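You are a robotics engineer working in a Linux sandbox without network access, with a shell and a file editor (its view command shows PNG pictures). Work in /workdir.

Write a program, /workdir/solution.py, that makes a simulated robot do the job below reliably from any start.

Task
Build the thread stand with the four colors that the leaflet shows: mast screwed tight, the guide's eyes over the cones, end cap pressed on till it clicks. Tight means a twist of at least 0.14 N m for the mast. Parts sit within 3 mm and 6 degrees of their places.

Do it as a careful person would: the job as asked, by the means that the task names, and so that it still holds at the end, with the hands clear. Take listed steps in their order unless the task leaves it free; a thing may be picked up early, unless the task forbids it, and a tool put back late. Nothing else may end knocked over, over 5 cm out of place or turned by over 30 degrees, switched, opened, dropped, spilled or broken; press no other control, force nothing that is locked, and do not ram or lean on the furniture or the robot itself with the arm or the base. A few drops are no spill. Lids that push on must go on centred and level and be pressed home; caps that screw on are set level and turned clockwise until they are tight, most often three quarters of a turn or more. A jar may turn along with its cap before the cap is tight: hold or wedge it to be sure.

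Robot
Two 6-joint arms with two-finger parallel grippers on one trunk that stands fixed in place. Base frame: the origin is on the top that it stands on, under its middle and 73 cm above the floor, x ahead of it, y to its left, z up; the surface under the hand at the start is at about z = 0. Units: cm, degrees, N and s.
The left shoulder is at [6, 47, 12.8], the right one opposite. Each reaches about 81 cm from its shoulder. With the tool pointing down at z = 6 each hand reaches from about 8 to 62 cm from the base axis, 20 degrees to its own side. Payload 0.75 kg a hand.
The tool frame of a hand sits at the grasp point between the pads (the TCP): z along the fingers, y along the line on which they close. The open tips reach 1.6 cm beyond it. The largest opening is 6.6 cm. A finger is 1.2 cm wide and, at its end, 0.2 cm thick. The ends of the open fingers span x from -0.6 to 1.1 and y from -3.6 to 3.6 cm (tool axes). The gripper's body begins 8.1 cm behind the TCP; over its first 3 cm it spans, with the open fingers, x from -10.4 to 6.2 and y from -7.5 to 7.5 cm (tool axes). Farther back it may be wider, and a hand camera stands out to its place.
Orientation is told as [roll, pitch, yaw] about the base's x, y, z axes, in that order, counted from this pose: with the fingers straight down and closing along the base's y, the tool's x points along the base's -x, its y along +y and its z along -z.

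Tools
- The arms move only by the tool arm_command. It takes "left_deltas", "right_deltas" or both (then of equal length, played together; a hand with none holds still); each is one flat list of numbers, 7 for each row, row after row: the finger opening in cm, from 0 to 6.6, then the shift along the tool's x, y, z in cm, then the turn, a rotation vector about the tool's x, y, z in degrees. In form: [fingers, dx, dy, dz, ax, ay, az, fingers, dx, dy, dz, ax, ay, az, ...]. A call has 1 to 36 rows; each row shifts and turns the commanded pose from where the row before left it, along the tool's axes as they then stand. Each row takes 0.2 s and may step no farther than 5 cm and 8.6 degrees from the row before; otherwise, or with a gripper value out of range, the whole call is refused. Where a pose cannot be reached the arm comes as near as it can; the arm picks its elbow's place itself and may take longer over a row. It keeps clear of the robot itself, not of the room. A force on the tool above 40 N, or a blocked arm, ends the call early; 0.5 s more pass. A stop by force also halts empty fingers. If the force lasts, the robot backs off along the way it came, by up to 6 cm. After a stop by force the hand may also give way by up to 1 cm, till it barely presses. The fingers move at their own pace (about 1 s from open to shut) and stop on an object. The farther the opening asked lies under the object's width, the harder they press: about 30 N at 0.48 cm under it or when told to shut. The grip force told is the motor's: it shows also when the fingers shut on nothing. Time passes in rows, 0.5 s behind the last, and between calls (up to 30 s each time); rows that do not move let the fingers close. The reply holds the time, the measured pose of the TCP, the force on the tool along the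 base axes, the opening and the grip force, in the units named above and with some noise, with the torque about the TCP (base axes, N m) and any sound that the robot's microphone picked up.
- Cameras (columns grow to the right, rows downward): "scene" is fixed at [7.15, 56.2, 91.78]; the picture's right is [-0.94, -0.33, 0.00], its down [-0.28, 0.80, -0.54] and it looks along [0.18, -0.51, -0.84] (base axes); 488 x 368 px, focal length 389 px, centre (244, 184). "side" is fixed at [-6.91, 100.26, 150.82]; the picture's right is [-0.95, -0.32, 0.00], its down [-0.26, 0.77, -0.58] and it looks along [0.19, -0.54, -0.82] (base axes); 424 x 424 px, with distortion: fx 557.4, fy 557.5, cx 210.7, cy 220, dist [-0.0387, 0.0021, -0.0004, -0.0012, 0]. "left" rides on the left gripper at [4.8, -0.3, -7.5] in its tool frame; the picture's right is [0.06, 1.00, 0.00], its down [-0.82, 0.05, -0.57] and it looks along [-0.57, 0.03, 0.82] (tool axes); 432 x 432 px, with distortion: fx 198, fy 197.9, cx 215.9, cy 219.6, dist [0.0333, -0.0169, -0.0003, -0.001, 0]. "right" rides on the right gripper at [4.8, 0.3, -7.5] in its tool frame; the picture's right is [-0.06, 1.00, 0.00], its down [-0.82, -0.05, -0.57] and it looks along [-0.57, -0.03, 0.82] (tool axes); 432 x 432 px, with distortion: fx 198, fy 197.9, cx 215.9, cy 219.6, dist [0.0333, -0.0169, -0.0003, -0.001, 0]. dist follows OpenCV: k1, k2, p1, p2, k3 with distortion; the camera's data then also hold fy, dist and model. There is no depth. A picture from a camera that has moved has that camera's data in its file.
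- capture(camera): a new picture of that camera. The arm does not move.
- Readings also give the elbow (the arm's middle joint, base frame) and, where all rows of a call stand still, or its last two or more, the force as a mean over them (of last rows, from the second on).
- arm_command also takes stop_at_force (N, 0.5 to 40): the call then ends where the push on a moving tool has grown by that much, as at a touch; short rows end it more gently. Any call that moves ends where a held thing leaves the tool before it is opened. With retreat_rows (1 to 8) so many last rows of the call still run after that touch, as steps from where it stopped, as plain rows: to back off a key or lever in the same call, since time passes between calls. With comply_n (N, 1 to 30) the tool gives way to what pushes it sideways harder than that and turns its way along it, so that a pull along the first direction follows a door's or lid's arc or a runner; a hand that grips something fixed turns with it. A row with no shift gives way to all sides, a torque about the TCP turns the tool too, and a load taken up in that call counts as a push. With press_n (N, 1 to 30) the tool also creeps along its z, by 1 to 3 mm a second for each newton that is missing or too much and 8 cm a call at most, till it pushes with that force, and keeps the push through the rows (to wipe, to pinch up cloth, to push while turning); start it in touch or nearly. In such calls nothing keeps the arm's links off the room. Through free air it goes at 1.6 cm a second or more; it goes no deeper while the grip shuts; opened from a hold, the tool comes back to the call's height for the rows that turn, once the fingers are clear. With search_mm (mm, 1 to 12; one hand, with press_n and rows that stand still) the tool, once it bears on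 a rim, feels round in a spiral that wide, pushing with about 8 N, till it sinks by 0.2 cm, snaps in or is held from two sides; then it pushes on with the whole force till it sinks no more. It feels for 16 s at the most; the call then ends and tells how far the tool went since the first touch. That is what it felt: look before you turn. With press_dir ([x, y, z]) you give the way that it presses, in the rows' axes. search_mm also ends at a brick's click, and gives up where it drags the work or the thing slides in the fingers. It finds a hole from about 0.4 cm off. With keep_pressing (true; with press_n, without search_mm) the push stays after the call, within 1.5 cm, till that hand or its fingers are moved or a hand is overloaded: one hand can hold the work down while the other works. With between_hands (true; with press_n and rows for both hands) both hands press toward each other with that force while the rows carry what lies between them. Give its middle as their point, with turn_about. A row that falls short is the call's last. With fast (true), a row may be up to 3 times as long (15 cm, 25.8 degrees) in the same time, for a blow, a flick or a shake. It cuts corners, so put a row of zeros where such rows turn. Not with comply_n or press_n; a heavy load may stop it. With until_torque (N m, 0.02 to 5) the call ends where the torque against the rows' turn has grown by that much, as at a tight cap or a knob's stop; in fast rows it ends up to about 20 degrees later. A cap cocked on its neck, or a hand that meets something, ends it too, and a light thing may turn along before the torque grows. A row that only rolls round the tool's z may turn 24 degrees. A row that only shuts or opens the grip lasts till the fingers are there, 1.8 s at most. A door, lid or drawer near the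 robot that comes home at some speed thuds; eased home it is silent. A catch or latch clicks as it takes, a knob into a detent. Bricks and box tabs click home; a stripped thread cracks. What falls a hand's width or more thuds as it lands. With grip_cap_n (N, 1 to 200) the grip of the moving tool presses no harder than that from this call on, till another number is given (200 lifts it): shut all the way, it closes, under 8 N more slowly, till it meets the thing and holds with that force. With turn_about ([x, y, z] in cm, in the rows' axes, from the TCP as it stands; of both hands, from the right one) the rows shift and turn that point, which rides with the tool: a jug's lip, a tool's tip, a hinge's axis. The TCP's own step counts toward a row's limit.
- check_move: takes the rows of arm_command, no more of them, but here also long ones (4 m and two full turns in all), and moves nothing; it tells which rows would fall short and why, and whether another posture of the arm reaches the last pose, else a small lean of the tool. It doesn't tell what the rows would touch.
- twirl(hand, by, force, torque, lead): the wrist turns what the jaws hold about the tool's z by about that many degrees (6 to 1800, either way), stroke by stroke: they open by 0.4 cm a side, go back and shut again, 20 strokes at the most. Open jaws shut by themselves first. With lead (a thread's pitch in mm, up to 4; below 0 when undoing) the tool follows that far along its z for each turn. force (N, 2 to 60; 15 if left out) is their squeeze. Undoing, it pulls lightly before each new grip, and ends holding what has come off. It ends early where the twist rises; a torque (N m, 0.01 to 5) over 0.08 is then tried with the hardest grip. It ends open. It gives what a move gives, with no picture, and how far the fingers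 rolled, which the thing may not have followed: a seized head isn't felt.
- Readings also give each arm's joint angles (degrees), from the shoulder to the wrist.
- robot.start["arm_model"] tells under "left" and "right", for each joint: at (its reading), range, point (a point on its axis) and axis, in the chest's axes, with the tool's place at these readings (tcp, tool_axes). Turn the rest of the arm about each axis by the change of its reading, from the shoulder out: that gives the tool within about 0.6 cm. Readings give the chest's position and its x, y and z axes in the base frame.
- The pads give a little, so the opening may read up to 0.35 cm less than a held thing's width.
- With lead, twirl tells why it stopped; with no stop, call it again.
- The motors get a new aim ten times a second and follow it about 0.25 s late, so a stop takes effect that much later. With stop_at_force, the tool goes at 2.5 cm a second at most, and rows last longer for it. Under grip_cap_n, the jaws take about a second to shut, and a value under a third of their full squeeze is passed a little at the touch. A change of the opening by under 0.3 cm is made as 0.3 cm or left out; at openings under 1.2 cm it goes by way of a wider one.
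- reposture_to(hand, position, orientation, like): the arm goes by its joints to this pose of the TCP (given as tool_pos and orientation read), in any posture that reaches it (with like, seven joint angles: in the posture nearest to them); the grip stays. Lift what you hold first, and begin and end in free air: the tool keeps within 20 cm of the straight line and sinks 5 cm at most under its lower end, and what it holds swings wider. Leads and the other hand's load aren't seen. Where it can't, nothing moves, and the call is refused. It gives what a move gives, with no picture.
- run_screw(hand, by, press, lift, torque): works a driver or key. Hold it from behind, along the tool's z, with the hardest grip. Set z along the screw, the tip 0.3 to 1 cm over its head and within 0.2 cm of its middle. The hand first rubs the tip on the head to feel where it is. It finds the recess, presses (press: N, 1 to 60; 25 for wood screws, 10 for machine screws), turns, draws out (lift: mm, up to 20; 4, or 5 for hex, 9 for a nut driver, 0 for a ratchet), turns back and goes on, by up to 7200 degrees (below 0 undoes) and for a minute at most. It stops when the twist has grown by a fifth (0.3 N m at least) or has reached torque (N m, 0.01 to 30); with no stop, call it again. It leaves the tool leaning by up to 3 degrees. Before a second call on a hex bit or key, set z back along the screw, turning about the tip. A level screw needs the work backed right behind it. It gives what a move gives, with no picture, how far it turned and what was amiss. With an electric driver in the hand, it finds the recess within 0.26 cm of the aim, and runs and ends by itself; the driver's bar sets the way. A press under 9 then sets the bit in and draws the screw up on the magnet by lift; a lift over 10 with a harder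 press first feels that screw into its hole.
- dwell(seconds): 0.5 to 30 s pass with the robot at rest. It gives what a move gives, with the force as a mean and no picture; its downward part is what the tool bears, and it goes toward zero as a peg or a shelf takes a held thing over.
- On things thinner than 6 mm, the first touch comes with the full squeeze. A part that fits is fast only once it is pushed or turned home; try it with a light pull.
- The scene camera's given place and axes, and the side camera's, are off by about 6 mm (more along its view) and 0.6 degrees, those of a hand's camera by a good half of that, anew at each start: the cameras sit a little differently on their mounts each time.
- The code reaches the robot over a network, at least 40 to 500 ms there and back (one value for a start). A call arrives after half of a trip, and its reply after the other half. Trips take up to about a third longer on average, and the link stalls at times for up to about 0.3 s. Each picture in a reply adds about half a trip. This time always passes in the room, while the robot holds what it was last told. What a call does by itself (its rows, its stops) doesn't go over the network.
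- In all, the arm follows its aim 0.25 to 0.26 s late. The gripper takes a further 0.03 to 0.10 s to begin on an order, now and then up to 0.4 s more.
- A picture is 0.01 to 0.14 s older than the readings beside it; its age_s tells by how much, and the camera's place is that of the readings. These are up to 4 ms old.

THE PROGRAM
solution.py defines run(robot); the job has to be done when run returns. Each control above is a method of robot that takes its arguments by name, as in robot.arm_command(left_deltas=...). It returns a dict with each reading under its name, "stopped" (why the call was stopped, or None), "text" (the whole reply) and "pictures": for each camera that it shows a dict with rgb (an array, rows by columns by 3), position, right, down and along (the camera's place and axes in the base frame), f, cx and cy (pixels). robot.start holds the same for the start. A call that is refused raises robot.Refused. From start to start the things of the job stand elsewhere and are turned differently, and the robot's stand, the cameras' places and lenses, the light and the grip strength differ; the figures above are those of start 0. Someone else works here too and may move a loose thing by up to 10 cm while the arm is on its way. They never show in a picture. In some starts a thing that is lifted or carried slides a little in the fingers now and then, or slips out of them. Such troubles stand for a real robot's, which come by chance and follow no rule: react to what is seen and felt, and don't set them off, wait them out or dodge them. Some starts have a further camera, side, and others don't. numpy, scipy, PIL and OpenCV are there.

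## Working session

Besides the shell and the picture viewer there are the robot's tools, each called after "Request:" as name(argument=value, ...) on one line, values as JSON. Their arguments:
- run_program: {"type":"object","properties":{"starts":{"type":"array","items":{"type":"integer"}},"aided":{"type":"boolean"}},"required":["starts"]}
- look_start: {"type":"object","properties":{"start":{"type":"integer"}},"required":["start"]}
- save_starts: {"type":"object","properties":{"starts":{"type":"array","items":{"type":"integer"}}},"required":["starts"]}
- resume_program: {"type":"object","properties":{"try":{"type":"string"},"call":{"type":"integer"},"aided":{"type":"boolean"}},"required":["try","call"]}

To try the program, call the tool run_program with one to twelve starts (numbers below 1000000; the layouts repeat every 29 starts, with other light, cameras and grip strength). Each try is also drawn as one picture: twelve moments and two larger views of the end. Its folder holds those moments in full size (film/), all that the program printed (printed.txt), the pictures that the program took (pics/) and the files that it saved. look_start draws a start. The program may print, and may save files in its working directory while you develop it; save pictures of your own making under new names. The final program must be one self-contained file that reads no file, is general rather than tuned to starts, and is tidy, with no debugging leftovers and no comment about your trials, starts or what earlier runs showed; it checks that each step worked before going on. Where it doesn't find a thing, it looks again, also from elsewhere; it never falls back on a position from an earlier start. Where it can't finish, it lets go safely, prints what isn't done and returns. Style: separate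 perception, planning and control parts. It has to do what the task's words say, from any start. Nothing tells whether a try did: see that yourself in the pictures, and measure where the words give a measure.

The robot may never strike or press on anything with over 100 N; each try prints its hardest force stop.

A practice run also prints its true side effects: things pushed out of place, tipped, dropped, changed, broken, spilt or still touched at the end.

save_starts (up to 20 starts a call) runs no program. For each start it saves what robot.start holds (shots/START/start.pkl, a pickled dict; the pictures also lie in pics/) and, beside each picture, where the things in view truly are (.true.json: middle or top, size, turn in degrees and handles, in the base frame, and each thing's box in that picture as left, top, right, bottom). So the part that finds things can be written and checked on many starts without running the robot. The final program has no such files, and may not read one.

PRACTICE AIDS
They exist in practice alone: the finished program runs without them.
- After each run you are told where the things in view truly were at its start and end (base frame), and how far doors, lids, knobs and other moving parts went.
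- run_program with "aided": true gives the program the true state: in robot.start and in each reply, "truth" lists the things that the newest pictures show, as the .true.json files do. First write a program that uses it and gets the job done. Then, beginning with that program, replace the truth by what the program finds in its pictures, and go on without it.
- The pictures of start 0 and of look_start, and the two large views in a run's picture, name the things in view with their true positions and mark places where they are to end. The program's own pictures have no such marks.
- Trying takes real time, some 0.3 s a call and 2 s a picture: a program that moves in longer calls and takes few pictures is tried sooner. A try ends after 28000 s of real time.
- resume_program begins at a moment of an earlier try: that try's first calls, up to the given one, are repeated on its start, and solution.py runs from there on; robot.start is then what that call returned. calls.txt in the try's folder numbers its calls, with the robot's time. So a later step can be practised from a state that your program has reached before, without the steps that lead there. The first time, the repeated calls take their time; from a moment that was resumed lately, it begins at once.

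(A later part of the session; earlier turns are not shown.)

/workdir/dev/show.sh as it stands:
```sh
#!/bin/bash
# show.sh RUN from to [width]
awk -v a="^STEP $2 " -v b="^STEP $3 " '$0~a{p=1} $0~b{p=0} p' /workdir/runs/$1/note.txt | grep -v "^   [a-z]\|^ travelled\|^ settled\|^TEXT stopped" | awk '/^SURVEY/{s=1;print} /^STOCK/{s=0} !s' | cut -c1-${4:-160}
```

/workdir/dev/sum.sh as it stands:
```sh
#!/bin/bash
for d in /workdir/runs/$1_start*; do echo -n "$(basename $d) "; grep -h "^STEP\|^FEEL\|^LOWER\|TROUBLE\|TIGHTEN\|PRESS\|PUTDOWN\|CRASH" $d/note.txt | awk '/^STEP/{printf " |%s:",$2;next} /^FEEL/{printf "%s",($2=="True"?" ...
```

Request:
run_program(starts=[157,158,159,160,161,162,163,164,165,166,168,169])

```text
start 157: the program ran to its end; ended at 792 s after 458 calls; force stops 0; side effects: none; picture: runs/050_start157/film.png
truly, at the start (base frame, cm): cone stand base middle [29.8, 2.0, 4.8], turned -90.0 degrees; cone holder middle [26.0, 24.0, 3.0], turned -90.0 degrees; cone holder middle [42.1, 43.2, 3.0], turned 26.0 degrees; cone holder middle [35.5, 22.0, 3.0], turned -144.0 degrees; cone holder middle [46.2, 25.2, 3.0], turned -173.0 degrees; blue thread cone middle [38.5, -28.1, 6.1], turned -62.0 degrees; white thread cone middle [26.0, -19.5, 6.1], turned -90.0 degrees; black thread cone middle [38.6, -38.5, 6.1], turned -50.0 degrees; beige thread cone middle [34.3, -18.1, 6.1], turned 76.0 degrees; thread guide middle [43.2, 2.0, 1.6], turned -90.0 degrees; mast middle [27.0, 41.8, 13.8], turned -90.0 degrees; end cap middle [47.3, 32.9, 1.9], turned -36.0 degrees; red thread cone middle [26.0, -28.5, 6.1], turned -90.0 degrees; green work board middle [34.5, 2.0, 0.5], turned -90.0 degrees; peg block middle [27.0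, 41.8, 2.5], turned -90.0 degrees; leaflet middle [62.1, 6.5, 13.3], turned -93.0 degrees
truly, at the end (base frame, cm): cone stand base middle [29.8, 2.0, 4.8], turned -90.0 degrees; cone holder middle [27.3, -1.7, 4.6], turned -113.0 degrees; cone holder middle [27.3, 5.8, 4.6], turned -22.0 degrees; cone holder middle [27.3, 13.2, 4.6], turned -156.0 degrees; cone holder middle [27.3, -9.2, 4.6], turned 154.0 degrees; blue thread cone middle [27.5, 13.3, 8.1], turned -158.0 degrees; white thread cone middle [27.2, 5.8, 8.1], turned 16.0 degrees; black thread cone middle [27.4, -1.5, 8.1], turned -9.0 degrees; beige thread cone middle [27.2, -9.2, 8.1], turned 92.0 degrees; thread guide middle [30.7, 2.0, 24.4], turned -91.0 degrees; mast middle [33.5, 2.0, 15.0], turned -137.0 degrees; end cap middle [33.5, 2.0, 26.1], turned -111.0 degrees; red thread cone middle [26.0, -28.5, 6.1], turned -90.0 degrees; peg block middle [27.0, 41.8, 2.5], turned -90.0 degrees
The leaflet shows: blue, white, black, beige
The thread stand is built.

start 158: the program ran to its end; ended at 742 s after 477 calls; force stops 0; side effects: none; picture: runs/050_start158/film.png
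truly, at the start (base frame, cm): cone stand base middle [25.6, 3.4, 4.8], turned 89.0 degrees; cone holder middle [44.6, 40.1, 3.0], turned 54.0 degrees; cone holder middle [34.7, 33.1, 3.0], turned 126.0 degrees; cone holder middle [34.8, 24.0, 3.0], turned -90.0 degrees; cone holder middle [35.0, 42.0, 3.0], turned 81.0 degrees; blue thread cone middle [33.2, -50.8, 2.2], turned -153.0 degrees; white thread cone middle [26.0, -19.5, 6.1], turned -90.0 degrees; black thread cone middle [45.6, -25.0, 6.1], turned 73.0 degrees; beige thread cone middle [35.0, -19.5, 6.1], turned -90.0 degrees; thread guide middle [43.2, 2.0, 1.6], turned -90.0 degrees; mast middle [27.0, 41.8, 13.8], turned -90.0 degrees; end cap middle [44.0, 31.1, 1.9], turned -81.0 degrees; green work board middle [34.5, 2.0, 0.5], turned -90.0 degrees; red thread cone middle [26.0, -28.5, 6.1], turned -90.0 degrees; leaflet middle [63.3, 9.2, 13.3], turned -89.0 degrees; peg block middle [27.0, 41.8, 2.5], turned -90.0 degrees
truly, at the end (base frame, cm): cone stand base middle [25.5, 3.5, 4.8], turned 89.0 degrees; cone holder middle [28.0, -0.3, 4.6], turned -3.0 degrees; cone holder middle [28.1, 7.1, 4.6], turned 78.0 degrees; cone holder middle [27.8, -7.8, 4.6], turned -99.0 degrees; cone holder middle [28.2, 14.6, 4.6], turned 148.0 degrees; blue thread cone middle [27.9, -7.7, 8.1], turned 101.0 degrees; white thread cone middle [27.9, -0.2, 8.1], turned -58.0 degrees; black thread cone middle [28.2, 7.0, 8.1], turned 112.0 degrees; beige thread cone middle [28.2, 14.5, 8.1], turned -51.0 degrees; thread guide middle [24.6, 3.5, 24.4], turned 88.0 degrees; mast middle [21.8, 3.5, 15.0], turned -143.0 degrees; end cap middle [21.8, 3.5, 26.1], turned -152.0 degrees; red thread cone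 middle [26.0, -28.5, 6.1], turned -90.0 degrees; peg block middle [27.0, 41.8, 2.5], turned -90.0 degrees
The leaflet shows: blue, white, black, beige
The thread stand is built.

start 159: the program ran to its end; ended at 552 s after 355 calls; force stops 0; side effects: none; picture: runs/050_start159/film.png
truly, at the start (base frame, cm): cone stand base middle [24.9, 0.8, 4.8], turned 100.0 degrees; cone holder middle [26.0, 24.0, 3.0], turned -90.0 degrees; cone holder middle [45.4, 35.1, 3.0], turned -23.0 degrees; cone holder middle [34.8, 24.0, 3.0], turned -90.0 degrees; cone holder middle [43.1, 46.2, 3.0], turned -159.0 degrees; blue thread cone middle [35.4, -31.2, 6.1], turned 56.0 degrees; white thread cone middle [44.8, -25.1, 6.1], turned 111.0 degrees; black thread cone middle [32.9, -51.3, 2.2], turned -7.0 degrees; beige thread cone middle [35.0, -19.5, 6.1], turned -90.0 degrees; thread guide middle [39.5, -0.3, 1.6], turned 92.0 degrees; mast middle [27.0, 41.8, 13.8], turned -90.0 degrees; end cap middle [36.5, 44.4, 1.9], turned 77.0 degrees; green work board middle [34.5, 2.0, 0.5], turned -90.0 degrees; red thread cone middle [26.0, -28.5, 6.1], turned -90.0 degrees; leaflet middle [61.5, 10.6, 13.3], turned -87.0 degrees; peg block middle [27.0, 41.8, 2.5], turned -90.0 degrees
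truly, at the end (base frame, cm): cone stand base middle [24.9, 0.8, 4.8], turned 100.0 degrees; cone holder middle [26.7, 4.9, 4.6], turned -106.0 degrees; cone holder middle [25.4, 12.3, 4.6], turned -94.0 degrees; cone holder middle [29.4, -9.7, 4.6], turned -109.0 degrees; cone holder middle [28.1, -2.4, 4.6], turned 137.0 degrees; blue thread cone middle [29.4, -9.7, 8.1], turned 76.0 degrees; white thread cone middle [28.2, -2.3, 8.1], turned 155.0 degrees; black thread cone middle [6.6, -7.8, 2.2], turned 80.0 degrees; beige thread cone middle [35.0, -19.5, 6.1], turned -90.0 degrees; thread guide middle [39.5, -0.3, 1.6], turned 92.0 degrees; mast middle [27.0, 41.8, 13.8], turned -90.0 degrees; end cap middle [36.5, 44.4, 1.9], turned 77.0 degrees; red thread cone middle [26.0, -28.5, 6.1], turned -90.0 degrees; peg block middle [27.0, 41.8, 2.5], turned -90.0 degrees
The leaflet shows: blue, white, black, beige
black cone: the black cone is not where it was
black cone: stopped in row 5 (left hand): the held thing left the tool; the commanded pose is now the measured one
black cone: there is no black cone that can be brought to its seat
black cone: there is no black cone that can be brought to its seat
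black cone: there is no black cone that can be brought to its seat
black cone: there is no black cone that can be brought to its seat
Stopped: gave up on the black cone. Not done: black cone, beige cone, mast, thread guide, end cap.

start 160: the program ran to its end; ended at 937 s after 566 calls; force stops 0; side effects: none; picture: runs/050_start160/film.png
truly, at the start (base frame, cm): cone stand base middle [23.1, 10.9, 4.7], turned -118.0 degrees; cone holder middle [26.0, 34.0, 3.0], turned -90.0 degrees; cone holder middle [26.0, 42.8, 3.0], turned -90.0 degrees; cone holder middle [34.8, 34.0, 3.0], turned -90.0 degrees; cone holder middle [45.1, 52.6, 3.0], turned 179.0 degrees; blue thread cone middle [43.0, -17.2, 6.1], turned 98.0 degrees; white thread cone middle [33.6, -30.8, 6.1], turned -76.0 degrees; black thread cone middle [26.0, -27.5, 6.1], turned -90.0 degrees; beige thread cone middle [35.0, -9.5, 6.1], turned -90.0 degrees; thread guide middle [43.2, 12.0, 1.6], turned -90.0 degrees; mast middle [27.0, 51.8, 13.8], turned -90.0 degrees; end cap middle [44.3, 47.2, 1.9], turned 6.0 degrees; red thread cone middle [26.0, -18.5, 6.1], turned -90.0 degrees; green work board middle [34.5, 12.0, 0.5], turned -90.0 degrees; leaflet middle [60.4, 24.9, 13.3], turned -90.0 degrees; peg block middle [27.0, 51.8, 2.5], turned -90.0 degrees
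truly, at the end (base frame, cm): cone stand base middle [23.0, 10.8, 4.7], turned -118.0 degrees; cone holder middle [22.5, 15.3, 4.4], turned -139.0 degrees; cone holder middle [15.5, 2.1, 3.9], turned -122.0 degrees; cone holder middle [26.1, 21.9, 4.6], turned -127.0 degrees; cone holder middle [19.0, 8.7, 4.1], turned 52.0 degrees; blue thread cone middle [25.7, 21.7, 8.2], turned 125.0 degrees; white thread cone middle [22.2, 15.2, 7.9], turned -119.0 degrees; black thread cone middle [18.8, 8.9, 7.7], turned -53.0 degrees; beige thread cone middle [15.0, 2.2, 7.4], turned -49.0 degrees; thread guide middle [22.4, 10.4, 24.2], turned -117.0 degrees; mast middle [25.5, 9.1, 15.0], turned -159.0 degrees; end cap middle [24.7, 9.1, 26.2], turned -19.0 degrees; red thread cone middle [26.0, -18.5, 6.1], turned -90.0 degrees; peg block middle [27.0, 51.8, 2.5], turned -90.0 degrees; green work board middle [34.5, 12.0, 0.5], turned -90.0 degrees; leaflet middle [60.4, 24.9, 13.3], turned -90.0 degrees
The leaflet shows: blue, white, black, beige
The thread stand is built.

start 161: the program ran to its end; ended at 790 s after 513 calls; force stops 0; side effects: none; picture: runs/050_start161/film.png
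truly, at the start (base frame, cm): cone stand base middle [29.8, 2.0, 4.8], turned -90.0 degrees; cone holder middle [26.0, 24.0, 3.0], turned -90.0 degrees; cone holder middle [43.3, 37.5, 3.0], turned -154.0 degrees; cone holder middle [34.8, 24.0, 3.0], turned -90.0 degrees; cone holder middle [35.5, 43.9, 3.0], turned -9.0 degrees; blue thread cone middle [38.7, -38.3, 6.1], turned -72.0 degrees; white thread cone middle [26.0, -19.5, 6.1], turned -90.0 degrees; black thread cone middle [38.4, -29.2, 6.1], turned -139.0 degrees; beige thread cone middle [35.0, -19.5, 6.1], turned -90.0 degrees; thread guide middle [43.2, 2.0, 1.6], turned -90.0 degrees; mast middle [27.0, 41.8, 13.8], turned -90.0 degrees; end cap middle [43.1, 48.7, 1.1], turned -168.0 degrees; red thread cone middle [26.0, -28.5, 6.1], turned -90.0 degrees; green work board middle [34.5, 2.0, 0.5], turned -90.0 degrees; peg block middle [27.0, 41.8, 2.5], turned -90.0 degrees; leaflet middle [62.8, 17.3, 13.3], turned -88.0 degrees
truly, at the end (base frame, cm): cone stand base middle [29.8, 2.0, 4.8], turned -90.0 degrees; cone holder middle [27.3, 13.3, 4.6], turned -87.0 degrees; cone holder middle [27.3, -1.7, 4.6], turned 155.0 degrees; cone holder middle [27.3, 5.8, 4.6], turned -109.0 degrees; cone holder middle [27.3, -9.2, 4.6], turned 50.0 degrees; blue thread cone middle [27.3, 13.4, 8.1], turned -34.0 degrees; white thread cone middle [27.3, 6.0, 8.1], turned -67.0 degrees; black thread cone middle [27.3, -1.6, 8.1], turned -119.0 degrees; beige thread cone middle [27.3, -9.1, 8.1], turned -77.0 degrees; thread guide middle [30.7, 2.1, 24.4], turned -90.0 degrees; mast middle [33.5, 2.0, 15.0], turned -131.0 degrees; end cap middle [33.5, 2.0, 26.1], turned 61.0 degrees; red thread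 cone middle [26.0, -28.5, 6.1], turned -90.0 degrees; peg block middle [27.0, 41.8, 2.5], turned -90.0 degrees
The leaflet shows: blue, white, black, beige
The thread stand is built.

start 162: the program ran to its end; ended at 489 s after 350 calls; force stops 0; side effects: none; picture: runs/050_start162/film.png
truly, at the start (base frame, cm): cone stand base middle [20.3, 0.8, 4.4], turned 56.0 degrees; cone holder middle [26.6, 24.3, 3.0], turned -90.0 degrees; cone holder middle [35.3, 32.4, 3.0], turned -162.0 degrees; cone holder middle [35.4, 24.3, 3.0], turned -90.0 degrees; cone holder middle [45.9, 32.1, 3.0], turned -120.0 degrees; blue thread cone middle [36.6, -36.7, 6.1], turned 3.0 degrees; white thread cone middle [26.6, -19.2, 6.1], turned -90.0 degrees; black thread cone middle [26.7, -37.2, 6.1], turned -90.0 degrees; beige thread cone middle [35.6, -19.2, 6.1], turned -90.0 degrees; thread guide middle [43.8, 2.3, 1.6], turned -90.0 degrees; mast middle [27.5, 42.1, 13.8], turned -90.0 degrees; end cap middle [39.3, 38.6, 1.9], turned -71.0 degrees; red thread cone middle [26.7, -28.2, 6.1], turned -90.0 degrees; green work board middle [35.1, 2.3, 0.5], turned -90.0 degrees; leaflet middle [62.1, 16.7, 13.3], turned -88.0 degrees; peg block middle [27.5, 42.1, 2.5], turned -90.0 degrees
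truly, at the end (base frame, cm): cone stand base middle [20.3, 0.8, 4.4], turned 56.0 degrees; cone holder middle [16.1, -9.8, 3.9], turned -127.0 degrees; cone holder middle [24.4, 2.4, 4.4], turned 127.0 degrees; cone holder middle [20.3, -3.6, 4.2], turned -127.0 degrees; cone holder middle [28.6, 8.6, 4.7], turned -141.0 degrees; blue thread cone middle [15.8, -9.7, 7.4], turned 52.0 degrees; white thread cone middle [20.0, -3.7, 7.7], turned -71.0 degrees; black thread cone middle [29.5, -54.5, 2.2], turned -106.0 degrees; beige thread cone middle [35.6, -19.2, 6.1], turned -90.0 degrees; thread guide middle [43.8, 2.3, 1.6], turned -90.0 degrees; mast middle [27.5, 42.1, 13.8], turned -90.0 degrees; end cap middle [45.0, 38.1, 1.9], turned -77.0 degrees; red thread cone middle [26.7, -28.2, 6.1], turned -90.0 degrees; peg block middle [27.5, 42.1, 2.5], turned -90.0 degrees
The leaflet shows: blue, white, black, beige
cone holder: a end cap is no longer where it was
black cone: stopped in row 9 (right hand): the held thing left the tool; the commanded pose is now the measured one
black cone: there is no black cone that can be brought to its seat
black cone: there is no black cone that can be brought to its seat
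black cone: there is no black cone that can be brought to its seat
black cone: there is no black cone that can be brought to its seat
black cone: there is no black cone that can be brought to its seat
Stopped: gave up on the black cone. Not done: black cone, beige cone, mast, thread guide, end cap.

start 163: the program ran to its end; ended at 862 s after 589 calls; force stops 0; side effects: none; picture: runs/050_start163/film.png
truly, at the start (base frame, cm): cone stand base middle [29.8, 2.0, 4.8], turned -90.0 degrees; cone holder middle [26.0, 24.0, 3.0], turned -90.0 degrees; cone holder middle [43.3, 31.8, 3.0], turned 160.0 degrees; cone holder middle [34.8, 24.0, 3.0], turned -90.0 degrees; cone holder middle [34.8, 32.8, 3.0], turned -90.0 degrees; blue thread cone middle [45.2, -26.3, 6.1], turned -108.0 degrees; white thread cone middle [26.0, -19.5, 6.1], turned -90.0 degrees; black thread cone middle [37.3, -39.6, 6.1], turned -73.0 degrees; beige thread cone middle [35.0, -19.5, 6.1], turned -90.0 degrees; thread guide middle [43.2, 2.0, 1.6], turned -90.0 degrees; mast middle [27.0, 41.8, 13.8], turned -90.0 degrees; end cap middle [42.3, 39.1, 1.9], turned 100.0 degrees; red thread cone middle [26.0, -28.5, 6.1], turned -90.0 degrees; green work board middle [34.5, 2.0, 0.5], turned -90.0 degrees; leaflet middle [62.6, 15.3, 13.3], turned -89.0 degrees; peg block middle [27.0, 41.8, 2.5], turned -90.0 degrees
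truly, at the end (base frame, cm): cone stand base middle [29.8, 2.0, 4.8], turned -90.0 degrees; cone holder middle [27.4, 5.8, 4.6], turned -116.0 degrees; cone holder middle [27.3, -1.7, 4.6], turned 120.0 degrees; cone holder middle [27.4, 13.3, 4.6], turned -96.0 degrees; cone holder middle [27.3, -9.2, 4.6], turned -171.0 degrees; blue thread cone middle [27.4, 13.4, 8.1], turned -75.0 degrees; white thread cone middle [27.5, 5.9, 8.1], turned -70.0 degrees; black thread cone middle [27.4, -1.6, 8.1], turned -10.0 degrees; beige thread cone middle [27.4, -9.1, 8.1], turned -64.0 degrees; thread guide middle [30.7, 1.9, 24.4], turned -89.0 degrees; mast middle [33.5, 2.0, 15.0], turned -127.0 degrees; end cap middle [33.5, 2.0, 26.1], turned 57.0 degrees; red thread cone middle [26.0, -28.5, 6.1], turned -90.0 degrees; peg block middle [27.0, 41.8, 2.5], turned -90.0 degrees
The leaflet shows: blue, white, black, beige
The thread stand is built.

start 164: the program ran to its end; ended at 763 s after 473 calls; force stops 0; side effects: none; picture: runs/050_start164/film.png
truly, at the start (base frame, cm): cone stand base middle [22.7, 2.4, 4.8], turned 84.0 degrees; cone holder middle [42.1, 38.2, 3.0], turned 125.0 degrees; cone holder middle [42.6, 30.7, 3.0], turned -177.0 degrees; cone holder middle [34.8, 24.0, 3.0], turned -90.0 degrees; cone holder middle [34.8, 32.8, 3.0], turned -90.0 degrees; blue thread cone middle [31.6, -42.0, 6.1], turned 153.0 degrees; white thread cone middle [42.9, -31.0, 6.1], turned 126.0 degrees; black thread cone middle [46.8, -21.3, 6.1], turned 153.0 degrees; beige thread cone middle [35.0, -19.5, 6.1], turned -90.0 degrees; thread guide middle [36.4, 3.0, 1.6], turned 91.0 degrees; mast middle [27.0, 41.8,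 13.8], turned -90.0 degrees; end cap middle [40.3, 48.3, 1.4], turned 100.0 degrees; red thread cone middle [26.0, -28.5, 6.1], turned -90.0 degrees; green work board middle [34.5, 2.0, 0.5], turned -90.0 degrees; peg block middle [27.0, 41.8, 2.5], turned -90.0 degrees; leaflet middle [61.8, 13.1, 13.3], turned -91.0 degrees
truly, at the end (base frame, cm): cone stand base middle [22.7, 2.5, 4.8], turned 84.0 degrees; cone holder middle [25.6, 5.9, 4.6], turned 77.0 degrees; cone holder middle [24.8, -1.5, 4.6], turned 148.0 degrees; cone holder middle [23.9, -8.9, 4.6], turned -101.0 degrees; cone holder middle [26.4, 13.3, 4.6], turned -123.0 degrees; blue thread cone middle [23.9, -8.8, 8.1], turned -162.0 degrees; white thread cone middle [24.7, -1.4, 8.1], turned 172.0 degrees; black thread cone middle [25.6, 5.8, 8.1], turned -179.0 degrees; beige thread cone middle [26.4, 13.5, 8.1], turned -15.0 degrees; thread guide middle [21.8, 2.6, 24.4], turned 84.0 degrees; mast middle [19.0, 2.9, 15.0], turned -157.0 degrees; end cap middle [19.0, 2.9, 26.1], turned 7.0 degrees; red thread cone middle [26.0, -28.5, 6.1], turned -90.0 degrees; peg block middle [27.0, 41.8, 2.5], turned -90.0 degrees
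The leaflet shows: blue, white, black, beige
The thread stand is built.

start 165: the program ran to its end; ended at 1072 s after 641 calls; force stops 0; side effects: none; picture: runs/050_start165/film.png
truly, at the start (base frame, cm): cone stand base middle [29.8, 2.0, 4.8], turned -90.0 degrees; cone holder middle [42.0, 29.8, 3.0], turned 106.0 degrees; cone holder middle [40.4, 48.4, 2.6], turned -76.0 degrees; cone holder middle [34.8, 24.0, 3.0], turned -90.0 degrees; cone holder middle [45.0, 37.4, 3.0], turned -94.0 degrees; blue thread cone middle [35.0, -28.5, 6.1], turned -90.0 degrees; white thread cone middle [26.0, -19.5, 6.1], turned -90.0 degrees; black thread cone middle [35.5, -36.1, 6.1], turned -108.0 degrees; beige thread cone middle [35.0, -19.5, 6.1], turned -90.0 degrees; thread guide middle [44.3, 4.8, 1.6], turned -96.0 degrees; mast middle [27.0, 41.8, 13.8], turned -90.0 degrees; end cap middle [34.3, 32.5, 1.9], turned 180.0 degrees; green work board middle [34.5, 2.0, 0.5], turned -90.0 degrees; red thread cone middle [26.0, -28.5, 6.1], turned -90.0 degrees; leaflet middle [61.6, 16.5, 13.3], turned -88.0 degrees; peg block middle [27.0, 41.8, 2.5], turned -90.0 degrees
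truly, at the end (base frame, cm): cone stand base middle [29.8, 2.0, 4.8], turned -90.0 degrees; cone holder middle [27.3, 5.8, 4.6], turned 70.0 degrees; cone holder middle [27.3, -1.7, 4.6], turned -172.0 degrees; cone holder middle [27.3, 13.2, 4.6], turned -110.0 degrees; cone holder middle [27.3, -9.2, 4.6], turned -137.0 degrees; blue thread cone middle [27.3, 13.2, 8.1], turned -110.0 degrees; white thread cone middle [27.4, 5.9, 8.1], turned -67.0 degrees; black thread cone middle [27.4, -1.6, 8.1], turned -70.0 degrees; beige thread cone middle [27.3, -9.2, 8.1], turned -71.0 degrees; thread guide middle [30.7, 1.9, 24.4], turned -89.0 degrees; mast middle [33.5, 2.0, 15.0], turned -140.0 degrees; end cap middle [33.5, 2.0, 26.1], turned 137.0 degrees; red thread cone middle [26.0, -28.5, 6.1], turned -90.0 degrees; peg block middle [27.0, 41.8, 2.5], turned -90.0 degrees
The leaflet shows: blue, white, black, beige
cone holder: stopped in row 1 (left hand): the held thing left the tool; the commanded pose is now the measured one
cone holder: stopped in row 1 (left hand): the held thing left the tool; the commanded pose is now the measured one
thread guide: stopped in row 6 (left hand): the held thing left the tool; the commanded pose is now the measured one
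The thread stand is built.

start 166: the program ran to its end; ended at 793 s after 535 calls; force stops 0; side effects: none; picture: runs/050_start166/film.png
truly, at the start (base frame, cm): cone stand base middle [29.8, -3.0, 4.8], turned -90.0 degrees; cone holder middle [26.0, 19.0, 3.0], turned -90.0 degrees; cone holder middle [39.1, 27.7, 3.0], turned -1.0 degrees; cone holder middle [34.6, 16.8, 3.0], turned -1.0 degrees; cone holder middle [45.0, 37.2, 3.0], turned 126.0 degrees; blue thread cone middle [43.5, -28.2, 6.1], turned 54.0 degrees; white thread cone middle [26.0, -24.5, 6.1], turned -90.0 degrees; black thread cone middle [39.4, -37.4, 6.1], turned 13.0 degrees; beige thread cone middle [35.0, -24.5, 6.1], turned -90.0 degrees; thread guide middle [43.9, -4.5, 1.6], turned 96.0 degrees; mast middle [27.0, 36.8, 13.8], turned -90.0 degrees; end cap middle [32.9, 40.5, 1.9], turned -107.0 degrees; green work board middle [34.5, -3.0, 0.5], turned -90.0 degrees; red thread cone middle [26.0, -33.5, 6.1], turned -90.0 degrees; leaflet middle [60.9, 10.8, 13.3], turned -90.0 degrees; peg block middle [27.0, 36.8, 2.5], turned -90.0 degrees
truly, at the end (base frame, cm): cone stand base middle [29.8, -3.0, 4.8], turned -90.0 degrees; cone holder middle [27.4, -6.8, 4.6], turned -91.0 degrees; cone holder middle [27.4, 0.8, 4.6], turned -33.0 degrees; cone holder middle [27.3, 8.3, 4.6], turned -11.0 degrees; cone holder middle [27.3, -14.2, 4.6], turned 15.0 degrees; blue thread cone middle [27.4, 8.4, 8.1], turned -38.0 degrees; white thread cone middle [27.4, 0.7, 8.1], turned -91.0 degrees; black thread cone middle [27.3, -6.6, 8.1], turned 59.0 degrees; beige thread cone middle [27.3, -14.3, 8.1], turned -75.0 degrees; thread guide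 middle [30.7, -3.1, 24.4], turned -89.0 degrees; mast middle [33.5, -3.0, 15.0], turned -115.0 degrees; end cap middle [33.5, -3.0, 26.1], turned 136.0 degrees; red thread cone middle [26.0, -33.5, 6.1], turned -90.0 degrees; peg block middle [27.0, 36.8, 2.5], turned -90.0 degrees
The leaflet shows: blue, white, black, beige
The thread stand is built.

start 168: the program ran to its end; ended at 764 s after 441 calls; force stops 0; side effects: none; picture: runs/050_start168/film.png
truly, at the start (base frame, cm): cone stand base middle [23.2, 13.8, 4.8], turned 92.0 degrees; cone holder middle [46.6, 40.0, 3.0], turned -82.0 degrees; cone holder middle [26.7, 42.4, 3.0], turned -90.0 degrees; cone holder middle [34.2, 7.7, 3.0], turned 111.0 degrees; cone holder middle [43.1, 50.6, 3.0], turned 76.0 degrees; blue thread cone middle [36.4, -27.6, 6.1], turned 59.0 degrees; white thread cone middle [26.2, -9.9, 6.1], turned -90.0 degrees; black thread cone middle [42.4, -13.9, 6.1], turned -176.0 degrees; beige thread cone middle [35.2, -10.0, 6.1], turned -90.0 degrees; thread guide middle [43.6, 11.4, 1.6], turned -90.0 degrees; mast middle [27.7, 51.3, 13.8], turned -90.0 degrees; end cap middle [36.5, 56.4, 1.9], turned 156.0 degrees; red thread cone middle [26.2, -18.9, 6.1], turned -90.0 degrees; green work board middle [34.9, 11.5, 0.5], turned -90.0 degrees; peg block middle [27.7, 51.3, 2.5], turned -90.0 degrees; leaflet middle [62.2, 15.9, 13.3], turned -93.0 degrees
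truly, at the end (base frame, cm): cone stand base middle [23.2, 13.8, 4.8], turned 92.0 degrees; cone holder middle [25.9, 10.1, 4.6], turned -101.0 degrees; cone holder middle [25.3, 25.1, 4.6], turned 166.0 degrees; cone holder middle [25.6, 17.6, 4.6], turned 18.0 degrees; cone holder middle [26.1, 2.7, 4.6], turned 20.0 degrees; blue thread cone middle [26.2, 2.8, 8.1], turned 114.0 degrees; white thread cone middle [26.0, 10.2, 8.1], turned -90.0 degrees; black thread cone middle [25.6, 17.7, 8.1], turned -59.0 degrees; beige thread cone middle [25.3, 25.0, 8.1], turned -83.0 degrees; thread guide middle [22.4, 13.9, 24.4], turned 93.0 degrees; mast middle [19.5, 13.7, 15.0], turned -175.0 degrees; end cap middle [19.5, 13.7, 26.1], turned 99.0 degrees; red thread cone middle [26.2, -18.9, 6.1], turned -90.0 degrees; peg block middle [27.7, 51.4, 2.5], turned -90.0 degrees; green work board middle [34.9, 11.5, 0.5], turned -90.0 degrees
The leaflet shows: blue, white, black, beige
blue cone: a blue cone is no longer where it was
The thread stand is built.

start 169: the program ran to its end; ended at 838 s after 556 calls; force stops 0; side effects: none; picture: runs/050_start169/film.png
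truly, at the start (base frame, cm): cone stand base middle [29.8, 2.0, 4.8], turned -90.0 degrees; cone holder middle [44.3, 36.9, 3.0], turned -86.0 degrees; cone holder middle [26.0, 32.8, 3.0], turned -90.0 degrees; cone holder middle [35.6, 21.9, 3.0], turned 49.0 degrees; cone holder middle [36.1, 48.2, 2.7], turned 89.0 degrees; blue thread cone middle [44.4, -22.0, 6.1], turned 3.0 degrees; white thread cone middle [26.0, -19.5, 6.1], turned -90.0 degrees; black thread cone middle [38.0, -30.4, 6.1], turned 166.0 degrees; beige thread cone middle [35.0, -19.5, 6.1], turned -90.0 degrees; thread guide middle [44.1, -1.3, 1.6], turned -97.0 degrees; mast middle [27.0, 41.8, 13.8], turned -90.0 degrees; end cap middle [42.9, 44.3, 1.9], turned -25.0 degrees; green work board middle [34.5, 2.0, 0.5], turned -90.0 degrees; red thread cone middle [26.0, -28.5, 6.1], turned -90.0 degrees; leaflet middle [63.6, 17.2, 13.3], turned -90.0 degrees; peg block middle [27.0, 41.8, 2.5], turned -90.0 degrees
truly, at the end (base frame, cm): cone stand base middle [29.8, 2.0, 4.8], turned -90.0 degrees; cone holder middle [27.3, 5.8, 4.6], turned -135.0 degrees; cone holder middle [27.3, -9.2, 4.6], turned 97.0 degrees; cone holder middle [27.3, -1.8, 4.6], turned 2.0 degrees; blue thread cone middle [27.3, 13.4, 8.1], turned -91.0 degrees; white thread cone middle [27.3, 5.9, 8.1], turned -66.0 degrees; black thread cone middle [27.2, -1.8, 8.1], turned -148.0 degrees; beige thread cone middle [27.3, -9.0, 8.1], turned -71.0 degrees; thread guide middle [30.7, 2.0, 24.4], turned -90.0 degrees; mast middle [33.5, 2.0, 15.0], turned -131.0 degrees; end cap middle [33.5, 2.0, 26.1], turned -109.0 degrees; red thread cone middle [26.0, -28.5, 6.1], turned -90.0 degrees; peg block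 middle [27.0, 41.8, 2.5], turned -90.0 degrees
The leaflet shows: blue, white, black, beige
blue cone: stopped in row 9 (right hand): the held thing left the tool; the commanded pose is now the measured one
The thread stand is built.
```

```bash
cd /workdir && dev/sum.sh 050; dev/show.sh 050_start159 6 7 200 | head -120
```

```text
050_start157  |0:+ |1:+ |2:+ |3:+ |4:+ |5:+ |6:+ |7:+ |8:+TFTT |9:>+ |10:-+-PT CALLS 458 MB 267 cpu 53.75
050_start158  |0:+ |1:+ |2:+ |3:+ |4:>+ |5:+ |6:>+ |7:>+ |8:+TFTT |9:>+ |10:+-PT CALLS 477 MB 268 cpu 77.52
050_start159  |0:+ |1:+ |2:+ |3:+ |4:+ |5:+ |6:!>!!!!!! CALLS 355 MB 271 cpu 75.51
      1 TROUBLE the black cone is not where it was ['persist', 'do', 'fit', 'pick']
      1 TROUBLE stopped in row 5 (left hand): the held thing left the tool; the commanded pose is now the measured one
      4 TROUBLE there is no black cone that can be brought to its seat ['persist', 'do', 'fit', 'grasp']
      1 TROUBLE gave up on the black cone ['<module>', 'run', 'run', 'persist']
050_start160  |0:+ |1:+ |2:+ |3:+ |4:>+ |5:+ |6:+ |7:+ |8:-----------+TT |9:+ |10:+-PT CALLS 566 MB 268 cpu 68.88
050_start161  |0:+ |1:+ |2:+ |3:+ |4:+ |5:+ |6:+ |7:+ |8:--+TFTFTFTT |9:>+ |10:>+-PT CALLS 513 MB 267 cpu 66.22
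050_start162  |0:+ |1:+ |2:!+ |3:+ |4:+ |5:+ |6:!!!!!!! CALLS 350 MB 267 cpu 56.49
      1 TROUBLE a end cap is no longer where it was ['pick', 'look', 'check']
      1 TROUBLE stopped in row 9 (right hand): the held thing left the tool; the commanded pose is now the measured on
      5 TROUBLE there is no black cone that can be brought to its seat ['persist', 'do', 'fit', 'grasp']
      1 TROUBLE gave up on the black cone ['<module>', 'run', 'run', 'persist']
050_start163  |0:+ |1:+ |2:+ |3:+ |4:+ |5:+ |6:+ |7:+ |8:+TFTFTFTFTFTFTFTFTFTT |9:>+ |10:-+-PT CALLS 589 MB 268 cpu 58.58
050_start164  |0:+ |1:+ |2:+ |3:+ |4:+ |5:+ |6:+ |7:>+ |8:---+TT |9:>+ |10:+-PT CALLS 473 MB 268 cpu 65.24
050_start165  |0:+ |1:+ |2:!! |3:+ |4:>+ |5:-+ |6:+ |7:+ |8:+TFTFTFTFTFTFTT |9:!>+ |10:-+-PT CALLS 641 MB 267 cpu 69.1
      2 TROUBLE stopped in row 1 (left hand): the held thing left the tool; the commanded pose is now the measured one
      1 TROUBLE stopped in row 6 (left hand): the held thing left the tool; the commanded pose is now the measured one
050_start166  |0:+ |1:+ |2:+ |3:>+ |4:+ |5:+ |6:+ |7:+ |8:+TFTFTFTFTFTT |9:>+ |10:>+-PT CALLS 535 MB 267 cpu 57.28
050_start168  |0:+ |1:+ |2:+ |3:+ |4:!+ |5:+ |6:>+ |7:+ |8:+TT |9:+ |10:+-PT CALLS 441 MB 267 cpu 60.47
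      1 TROUBLE a blue cone is no longer where it was ['pick', 'look', 'check']
050_start169  |0:+ |1:+ |2:+ |3:>+ |4:!+ |5:-+ |6:+ |7:+ |8:--+TFTT |9:>+ |10:---+-PT CALLS 556 MB 268 cpu 61.72
      1 TROUBLE stopped in row 9 (right hand): the held thing left the tool; the commanded pose is now the measured on
STEP 6 black cone MB 267
PICK black cone right lean 52 p[ 33.76 -46.05   2.86] t96.1/-97 y83.0 q [ -37.   15.  127.   40.   69. -146.]
  #180 273.2s  r n23 [33.04, -56.74, 6.94] [-6.1, -45.1, 88.3] F[1.1, -1.2, 3.0] T[0.13, 0.15, 0.13] g6.48/0 
 refit black cone v55 1 p[ 33.76 -46.05   2.86] t96.1/-97 y83.0 moved [0. 0. 0.] 0.38/52 0.57/78 FAILED
TROUBLE the black cone is not where it was ['persist', 'do', 'fit', 'outer', 'pick']
  #182 274.4s {'grip_cap_n': 200} l n1 [24.46, 36.69, 33.56] [1.4, 0.1, -19.8] F[0.4, -0.3, -0.1] T[0.02, -0.03, -0.02] g5.11/0 r n1 [33.03, -56.73, 6.89] [-6.0, -45.1, 88.2] F[0.2, -1.2, 3.1] T[0.15,
  #183 276.3s  r n6 [32.34, -60.88, 11.49] [-6.7, -45.4, 88.8] F[-0.7, 1.3, -4.2] T[-0.11, -0.11, -0.1] g6.48/0 
SURVEY 0
STOCK 15 board [34.73  1.89 -0.03] 
PICK black cone right lean 52 p[ 33.77 -46.05   2.85] t96.1/-97 y83.1 q [ -37.   15.  127.   40.   69. -146.]
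  #211 320.1s  l n10 [24.38, 36.7, 33.57] [1.3, 0.0, -20.0] F[3.4, -2.2, 3.8] T[-0.11, -0.15, -0.02] g6.61/0 
  #212 322.8s  r n10 [33.08, -56.79, 6.97] [-6.0, -45.0, 88.3] F[0.9, -1.9, 1.8] T[0.12, 0.12, 0.14] g6.48/0 
 refit black cone v72 1 p[ 33.62 -46.18   2.69] t96.9/-97 y85.1 moved [-0.14 -0.13 -0.16] 0.55/73 0.79/106 
  #214 324.8s  r n5 [33.49, -53.02, 2.73] [-5.5, -46.2, 87.8] F[0.6, -1.1, 2.7] T[0.12, 0.07, 0.17] g6.48/0 
  #215 325.7s  r n1 [33.46, -52.82, 2.53] [-5.0, -46.8, 86.8] F[1.9, -1.0, 2.7] T[0.19, 0.09, 0.12] g6.48/0 
  #216 327.2s  r n2 [33.47, -52.81, 2.52] [-4.9, -46.9, 86.5] F[-0.3, -1.3, 3.4] T[-0.07, -0.05, 0.1] g4.28/33 
  #217 329.1s  r n6 [33.36, -52.84, 6.64] [-5.4, -46.6, 86.9] F[0.2, 1.2, -6.8] T[-0.18, -0.11, -0.13] g4.28/33 
 load v73 slid [ 0. -0. -0.] turned [0. 0. 0.] 0.51/84 WIDE LOST g4.28
PUTDOWN right p[ 13.72 -14.89   6.81] t136.7/-89 y-90.8
  #219 338.6s  r n27 [13.2, -14.95, 11.51] [6.7, 42.0, 96.0] F[0.4, 1.3, 1.4] T[-0.2, 0.06, -0.02] g4.28/33 
 load v74 slid [ 0.14 -0.   -0.29] turned [0.07 1.26 0.18] 0.73/119 WIDE  g4.28
  #221 341.6s  r n5 [13.38, -15.18, 7.2] [5.4, 42.6, 94.9] F[0.7, 1.5, 1.6] T[-0.23, 0.11, -0.04] g4.28/33 
  #222 343.1s  r n4 [13.35, -15.22, 6.95] [5.5, 42.9, 94.9] F[0.8, 1.4, 16.4] T[-0.23, -0.07, 0.06] g4.28/33 
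  #223 344.2s  r n2 [13.35, -15.21, 6.96] [5.6, 42.8, 94.9] F[0.3, -2.6, -2.5] T[0.16, -0.03, 0.0] g4.28/33 
  #224 345.5s  r n2 [13.36, -15.2, 6.97] [5.6, 42.8, 94.9] F[-0.7, -2.4, -0.9] T[0.17, -0.04, 0.0] g5.78/0 
  #225 347.4s  r n6 [13.38, -11.12, 11.15] [5.9, 42.9, 95.4] F[-1.4, -8.4, -1.5] T[0.21, -0.05, 0.02] g5.78/0 
 refit black cone v75 1 p[ 13.79 -14.08  -0.02] t0.0/110 y-89.7 moved [-0.05  0.16 -0.02] 0.83/104 
PICK black cone left lean 20 p[ 13.79 -14.08  -0.02] t0.0/110 y-89.7 q [82. 44. 55.  1. 61. -3.]
  #227 353.1s  r n19 [24.33, -35.94, 33.62] [1.8, 0.0, 24.4] F[3.1, 2.6, 5.3] T[-0.07, 0.23, 0.02] g5.78/0 
  #228 358.0s  l n19 [13.39, -11.39, 11.77] [0.4, -17.7, -86.1] F[-0.2, 1.5, 1.3] T[0.17, -0.04, -0.02] g6.61/0 
 refit black cone v76 1 p[ 13.91 -14.1   -0.05] t0.0/163 y-89.7 moved [ 0.12 -0.03 -0.02] 0.98/137 
  #230 360.0s  l n5 [13.77, -13.69, 7.5] [1.5, -18.8, -85.8] F[-1.3, 11.0, 0.2] T[0.15, 0.06, 0.0] g6.61/0 
  #231 360.8s  l n1 [13.88, -13.74, 7.05] [1.8, -18.7, -86.0] F[1.2, -0.8, 2.0] T[-0.13, 0.02, 0.0] g6.61/0 
  #232 362.9s  l n2 [13.85, -13.57, 6.77] [1.8, -18.3, -86.1] F[-1.3, 6.6, 0.6] T[-0.18, -0.05, 0.03] g4.52/33 
  #233 364.9s  l n6 [13.91, -13.41, 10.03] [1.9, -17.4, -85.8] F[-0.1, -2.1, -4.4] T[-0.18, 0.0, -0.01] g4.52/33 
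 load v77 slid [ 0.02 -0.03 -0.01] turned [ 0.1  -0.12  0.51] 0.93/120   g4.52
INSERT left q [ 63.  13. 100.   2.  48.  -8.]
  #235 368.1s  l n12 [15.53, -4.66, 20.44] [1.6, -18.2, -84.7] F[-1.3, 2.9, -1.3] T[0.02, 0.0, 0.01] g0.00/23 stopped in row 5 (left hand): the held thing left the tool; the commanded pose is now the 
TROUBLE stopped in row 5 (left hand): the held thing left the tool; the commanded pose is now the measured one ['insert', 'outer', 'travel', 'follow', 'send']
  #236 369.0s {'grip_cap_n': 200} l n1 [15.53, -4.67, 20.44] [1.6, -18.2, -84.7] F[0.1, 2.9, -1.3] T[0.06, -0.04, 0.0] g0.00/23 r n1 [24.25, -36.03, 33.53] [1.8, 0.0, 24.3] F[1.9, 0.7, 2.3] T[-0.08, 0
  #237 370.1s  l n2 [15.55, -4.76, 20.6] [1.6, -18.6, -84.7] F[1.5, -7.2, 0.1] T[0.13, -0.03, -0.02] g0.00/23 
  #238 372.2s  l n2 [15.55, -4.77, 20.62] [1.6, -18.7, -84.7] F[0.2, -2.4, 0.4] T[0.04, 0.02, -0.01] g2.00/0 
SURVEY 1
STOCK 14 board [34.74  1.89 -0.02] 
TROUBLE there is no black cone that can be brought to its seat ['outer', 'persist', 'do', 'fit', 'grasp']
  #266 415.7s {'grip_cap_n': 200} l n1 [40.84, 52.13, 31.54] [-1.6, -10.4, -70.0] F[-4.2, -1.3, -3.0] T[0.03, 0.13, 0.01] g6.61/0 r n1 [41.07, -47.83, 31.79] [0.5, -13.9, 74.3] F[-2.2, 0.8, -0.6] T[-0
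SURVEY 2
STOCK 15 board [34.74  1.88 -0.02] 
TROUBLE there is no black cone that can be brought to its seat ['outer', 'persist', 'do', 'fit', 'grasp']
  #295 461.5s {'grip_cap_n': 200} l n1 [36.02, 52.07, 32.54] [-1.6, -10.4, -70.2] F[-2.2, -1.0, -1.5] T[0.01, 0.09, 0.0] g6.61/0 r n1 [36.06, -47.79, 32.78] [0.8, -13.8, 74.1] F[-2.8, 0.3, -2.7] T[-0.
SURVEY 3
STOCK 15 board [34.74  1.88 -0.02] 
TROUBLE there is no black cone that can be brought to its seat ['outer', 'persist', 'do', 'fit', 'grasp']
  #324 503.7s {'grip_cap_n': 200} l n1 [37.92, 52.1, 31.62] [-1.7, -10.4, -70.1] F[-2.2, -0.4, -0.1] T[0.0, 0.16, 0.0] g6.61/0 r n1 [37.9, -47.85, 31.71] [0.8, -13.9, 73.6] F[-3.5, 0.9, -2.7] T[-0.06,
SURVEY 4
STOCK 15 board [34.74  1.88 -0.03] 
TROUBLE there is no black cone that can be brought to its seat ['outer', 'persist', 'do', 'fit', 'grasp']
TROUBLE gave up on the black cone ['<module>', 'run', 'run', 'outer', 'persist']
  #353 546.0s {'grip_cap_n': 200} l n1 [40.96, 52.1, 31.56] [-1.3, -10.7, -70.2] F[-4.4, -2.6, -4.8] T[0.01, -0.12, 0.04] g6.61/0 r n1 [40.87, -47.98, 31.84] [0.5, -14.1, 74.1] F[-5.8, 0.4, -3.5] T[-0
  #354 548.7s  r n10 [24.19, -35.96, 33.35] [2.3, -0.2, 24.5] F[3.8, 0.7, 3.7] T[0.18, -0.13, 0.04] g6.59/0 
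  #355 551.5s  l n10 [24.44, 36.7, 33.57] [1.3, 0.0, -20.0] F[4.5, -1.0, 3.1] T[-0.1, -0.09, -0.03] g6.61/0 
CALLS 355 MB 271 cpu 75.51
```

```bash
cd /workdir && dev/show.sh 050_start162 6 7 200 | head -60; grep -n "black cone p" runs/050_start162/note.txt runs/050_start159/note.txt | cut -c1-150
```

```text
STEP 6 black cone MB 267
PICK black cone right lean 0 p[ 27.85 -37.18   0.9 ] t0.0/165 y0.0 q [ 24. -15. 135.  -0.  60. -21.]
  #194 275.8s  r n15 [26.52, -37.7, 14.5] [2.9, 2.0, 42.3] F[4.7, 2.0, 0.8] T[-0.13, 0.14, 0.04] g6.47/0 
 refit black cone v63 1 p[ 27.93 -37.13   0.88] t0.0/-132 y0.0 moved [ 0.07  0.05 -0.02] 0.94/116 
  #196 277.6s  r n5 [26.65, -37.55, 8.3] [2.9, 3.3, 42.2] F[0.6, -0.2, 2.9] T[-0.13, 0.18, 0.05] g6.47/0 
  #197 278.4s  r n1 [26.64, -37.55, 8.0] [2.9, 3.4, 42.2] F[-0.3, 0.5, 3.5] T[-0.16, 0.15, 0.05] g6.47/0 
  #198 279.8s  r n2 [26.61, -37.55, 7.91] [3.0, 3.5, 41.7] F[0.2, -0.7, 4.8] T[-0.11, 0.12, 0.01] g4.45/33 
  #199 281.6s  r n6 [26.6, -37.42, 12.18] [3.3, 3.0, 41.8] F[1.4, 0.0, -4.5] T[0.12, -0.19, -0.06] g4.45/32 
 load v64 slid [ 0.1   0.01 -0.16] turned [ 0.04 -1.28 -0.77] 0.85/126   g4.45
INSERT right q [70. 39. 57. -3. 85. 11.]
  #201 285.5s  r n20 [33.01, -30.01, 24.11] [1.7, 4.3, 49.9] F[1.4, 0.7, 0.1] T[-0.02, 0.17, 0.01] g0.00/22 stopped in row 9 (right hand): the held thing left the tool; the commanded pose is now the m
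TEXT heard: thud | stopped in row 9 (right hand): the held thing left the tool; the commanded pose is now the measured one
TROUBLE stopped in row 9 (right hand): the held thing left the tool; the commanded pose is now the measured one ['insert', 'outer', 'travel', 'follow', 'send']
  #202 286.3s {'grip_cap_n': 200} l n1 [23.76, 36.74, 33.3] [0.0, 1.0, -23.3] F[0.3, -1.3, -0.3] T[0.02, 0.01, -0.01] g5.19/0 r n1 [33.01, -30.01, 24.11] [1.7, 4.3, 49.9] F[1.0, 0.4, 0.5] T[0.0, 0.11,
  #203 287.3s  r n2 [32.94, -30.05, 24.38] [1.6, 3.8, 49.9] F[2.7, 1.7, -0.6] T[-0.11, 0.17, 0.0] g0.00/21 
  #204 288.6s  r n2 [32.95, -30.05, 24.41] [1.5, 3.7, 49.9] F[2.0, 1.5, -1.9] T[-0.12, 0.06, -0.04] g1.99/0 
SURVEY 0
STOCK 15 board [36.15  2.38  0.36] 
TROUBLE there is no black cone that can be brought to its seat ['outer', 'persist', 'do', 'fit', 'grasp']
  #232 326.4s {'grip_cap_n': 200} l n1 [37.57, 52.15, 31.54] [-1.9, -11.7, -73.2] F[-3.0, -0.6, -1.3] T[0.05, 0.2, -0.03] g6.55/0 r n1 [37.14, -47.55, 31.67] [4.9, -12.4, 68.2] F[-3.6, 1.7, -3.5] T[-0
SURVEY 1
STOCK 15 board [36.15  2.39  0.36] 
TROUBLE there is no black cone that can be brought to its seat ['outer', 'persist', 'do', 'fit', 'grasp']
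  #261 365.5s {'grip_cap_n': 200} l n1 [40.36, 52.19, 31.51] [-2.1, -11.7, -73.1] F[-4.3, -1.0, -2.5] T[0.01, 0.25, 0.01] g6.55/0 r n1 [39.95, -47.52, 31.76] [4.6, -12.4, 68.5] F[-4.9, 1.1, -2.5] T[-0
SURVEY 2
STOCK 15 board [36.16  2.39  0.36] 
TROUBLE there is no black cone that can be brought to its seat ['outer', 'persist', 'do', 'fit', 'grasp']
  #290 405.3s {'grip_cap_n': 200} l n1 [35.54, 52.26, 32.52] [-2.1, -12.0, -73.6] F[-4.5, -0.6, -3.1] T[0.04, 0.2, 0.0] g6.55/0 r n1 [35.15, -47.46, 32.64] [4.9, -12.5, 68.7] F[-3.3, 1.2, -2.2] T[-0.0
SURVEY 3
STOCK 15 board [36.16  2.39  0.36] 
TROUBLE there is no black cone that can be brought to its seat ['outer', 'persist', 'do', 'fit', 'grasp']
  #319 444.7s {'grip_cap_n': 200} l n1 [37.4, 52.16, 31.53] [-2.0, -11.8, -73.1] F[-4.8, -1.3, -2.7] T[-0.04, 0.18, -0.06] g6.55/0 r n1 [37.07, -47.54, 31.65] [4.9, -12.3, 68.2] F[-4.0, 1.0, -2.9] T[-
SURVEY 4
STOCK 15 board [36.16  2.39  0.36] 
TROUBLE there is no black cone that can be brought to its seat ['outer', 'persist', 'do', 'fit', 'grasp']
TROUBLE gave up on the black cone ['<module>', 'run', 'run', 'outer', 'persist']
  #348 483.6s {'grip_cap_n': 200} l n1 [40.39, 52.18, 31.59] [-2.0, -11.8, -73.3] F[-6.1, -1.1, -3.4] T[0.01, 0.21, -0.02] g6.55/0 r n1 [39.98, -47.66, 31.76] [4.7, -12.6, 68.6] F[-4.5, 0.3, -2.8] T[-
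  #349 486.3s  r n10 [23.52, -36.57, 33.21] [1.0, 3.3, 19.2] F[3.9, 1.7, 3.4] T[0.19, -0.15, 0.02] g6.59/0 
  #350 488.9s  l n10 [24.01, 36.65, 33.19] [0.0, 0.8, -23.3] F[4.1, -1.2, 3.5] T[-0.06, -0.06, -0.05] g6.55/0 
CALLS 350 MB 267 cpu 56.49
runs/050_start162/note.txt:19:   black cone p[ 27.83 -37.15   0.9 ] t0.0/-145 y0.0 
runs/050_start162/note.txt:139:   black cone p[ 27.85 -37.18   0.9 ] t0.0/165 y0.0 
runs/050_start162/note.txt:334:   black cone p[ 25.33 -52.73   2.9 ] t96.0/-16 y163.9 
runs/050_start162/note.txt:378:   black cone p[ 25.35 -52.72   2.9 ] t96.0/-16 y163.9 
runs/050_start162/note.txt:421:   black cone p[ 25.34 -52.73   2.9 ] t96.0/-16 y163.9 
runs/050_start162/note.txt:464:   black cone p[ 25.34 -52.72   2.9 ] t96.0/-16 y163.9 
runs/050_start162/note.txt:508:   black cone p[ 25.35 -52.7    2.9 ] t96.0/-16 y163.8 
runs/050_start159/note.txt:19:   black cone p[ 33.76 -46.05   2.86] t96.1/-97 y83.0 
runs/050_start159/note.txt:288:   black cone p[ 33.77 -46.05   2.85] t96.1/-97 y83.1 
runs/050_start159/note.txt:416:   black cone p[11.98 -9.25  2.83] t96.1/166 y-14.6
runs/050_start159/note.txt:459:   black cone p[11.95 -9.25  2.81] t96.1/165 y-14.7
runs/050_start159/note.txt:502:   black cone p[12.   -9.27  2.81] t96.1/165 y-14.7
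```

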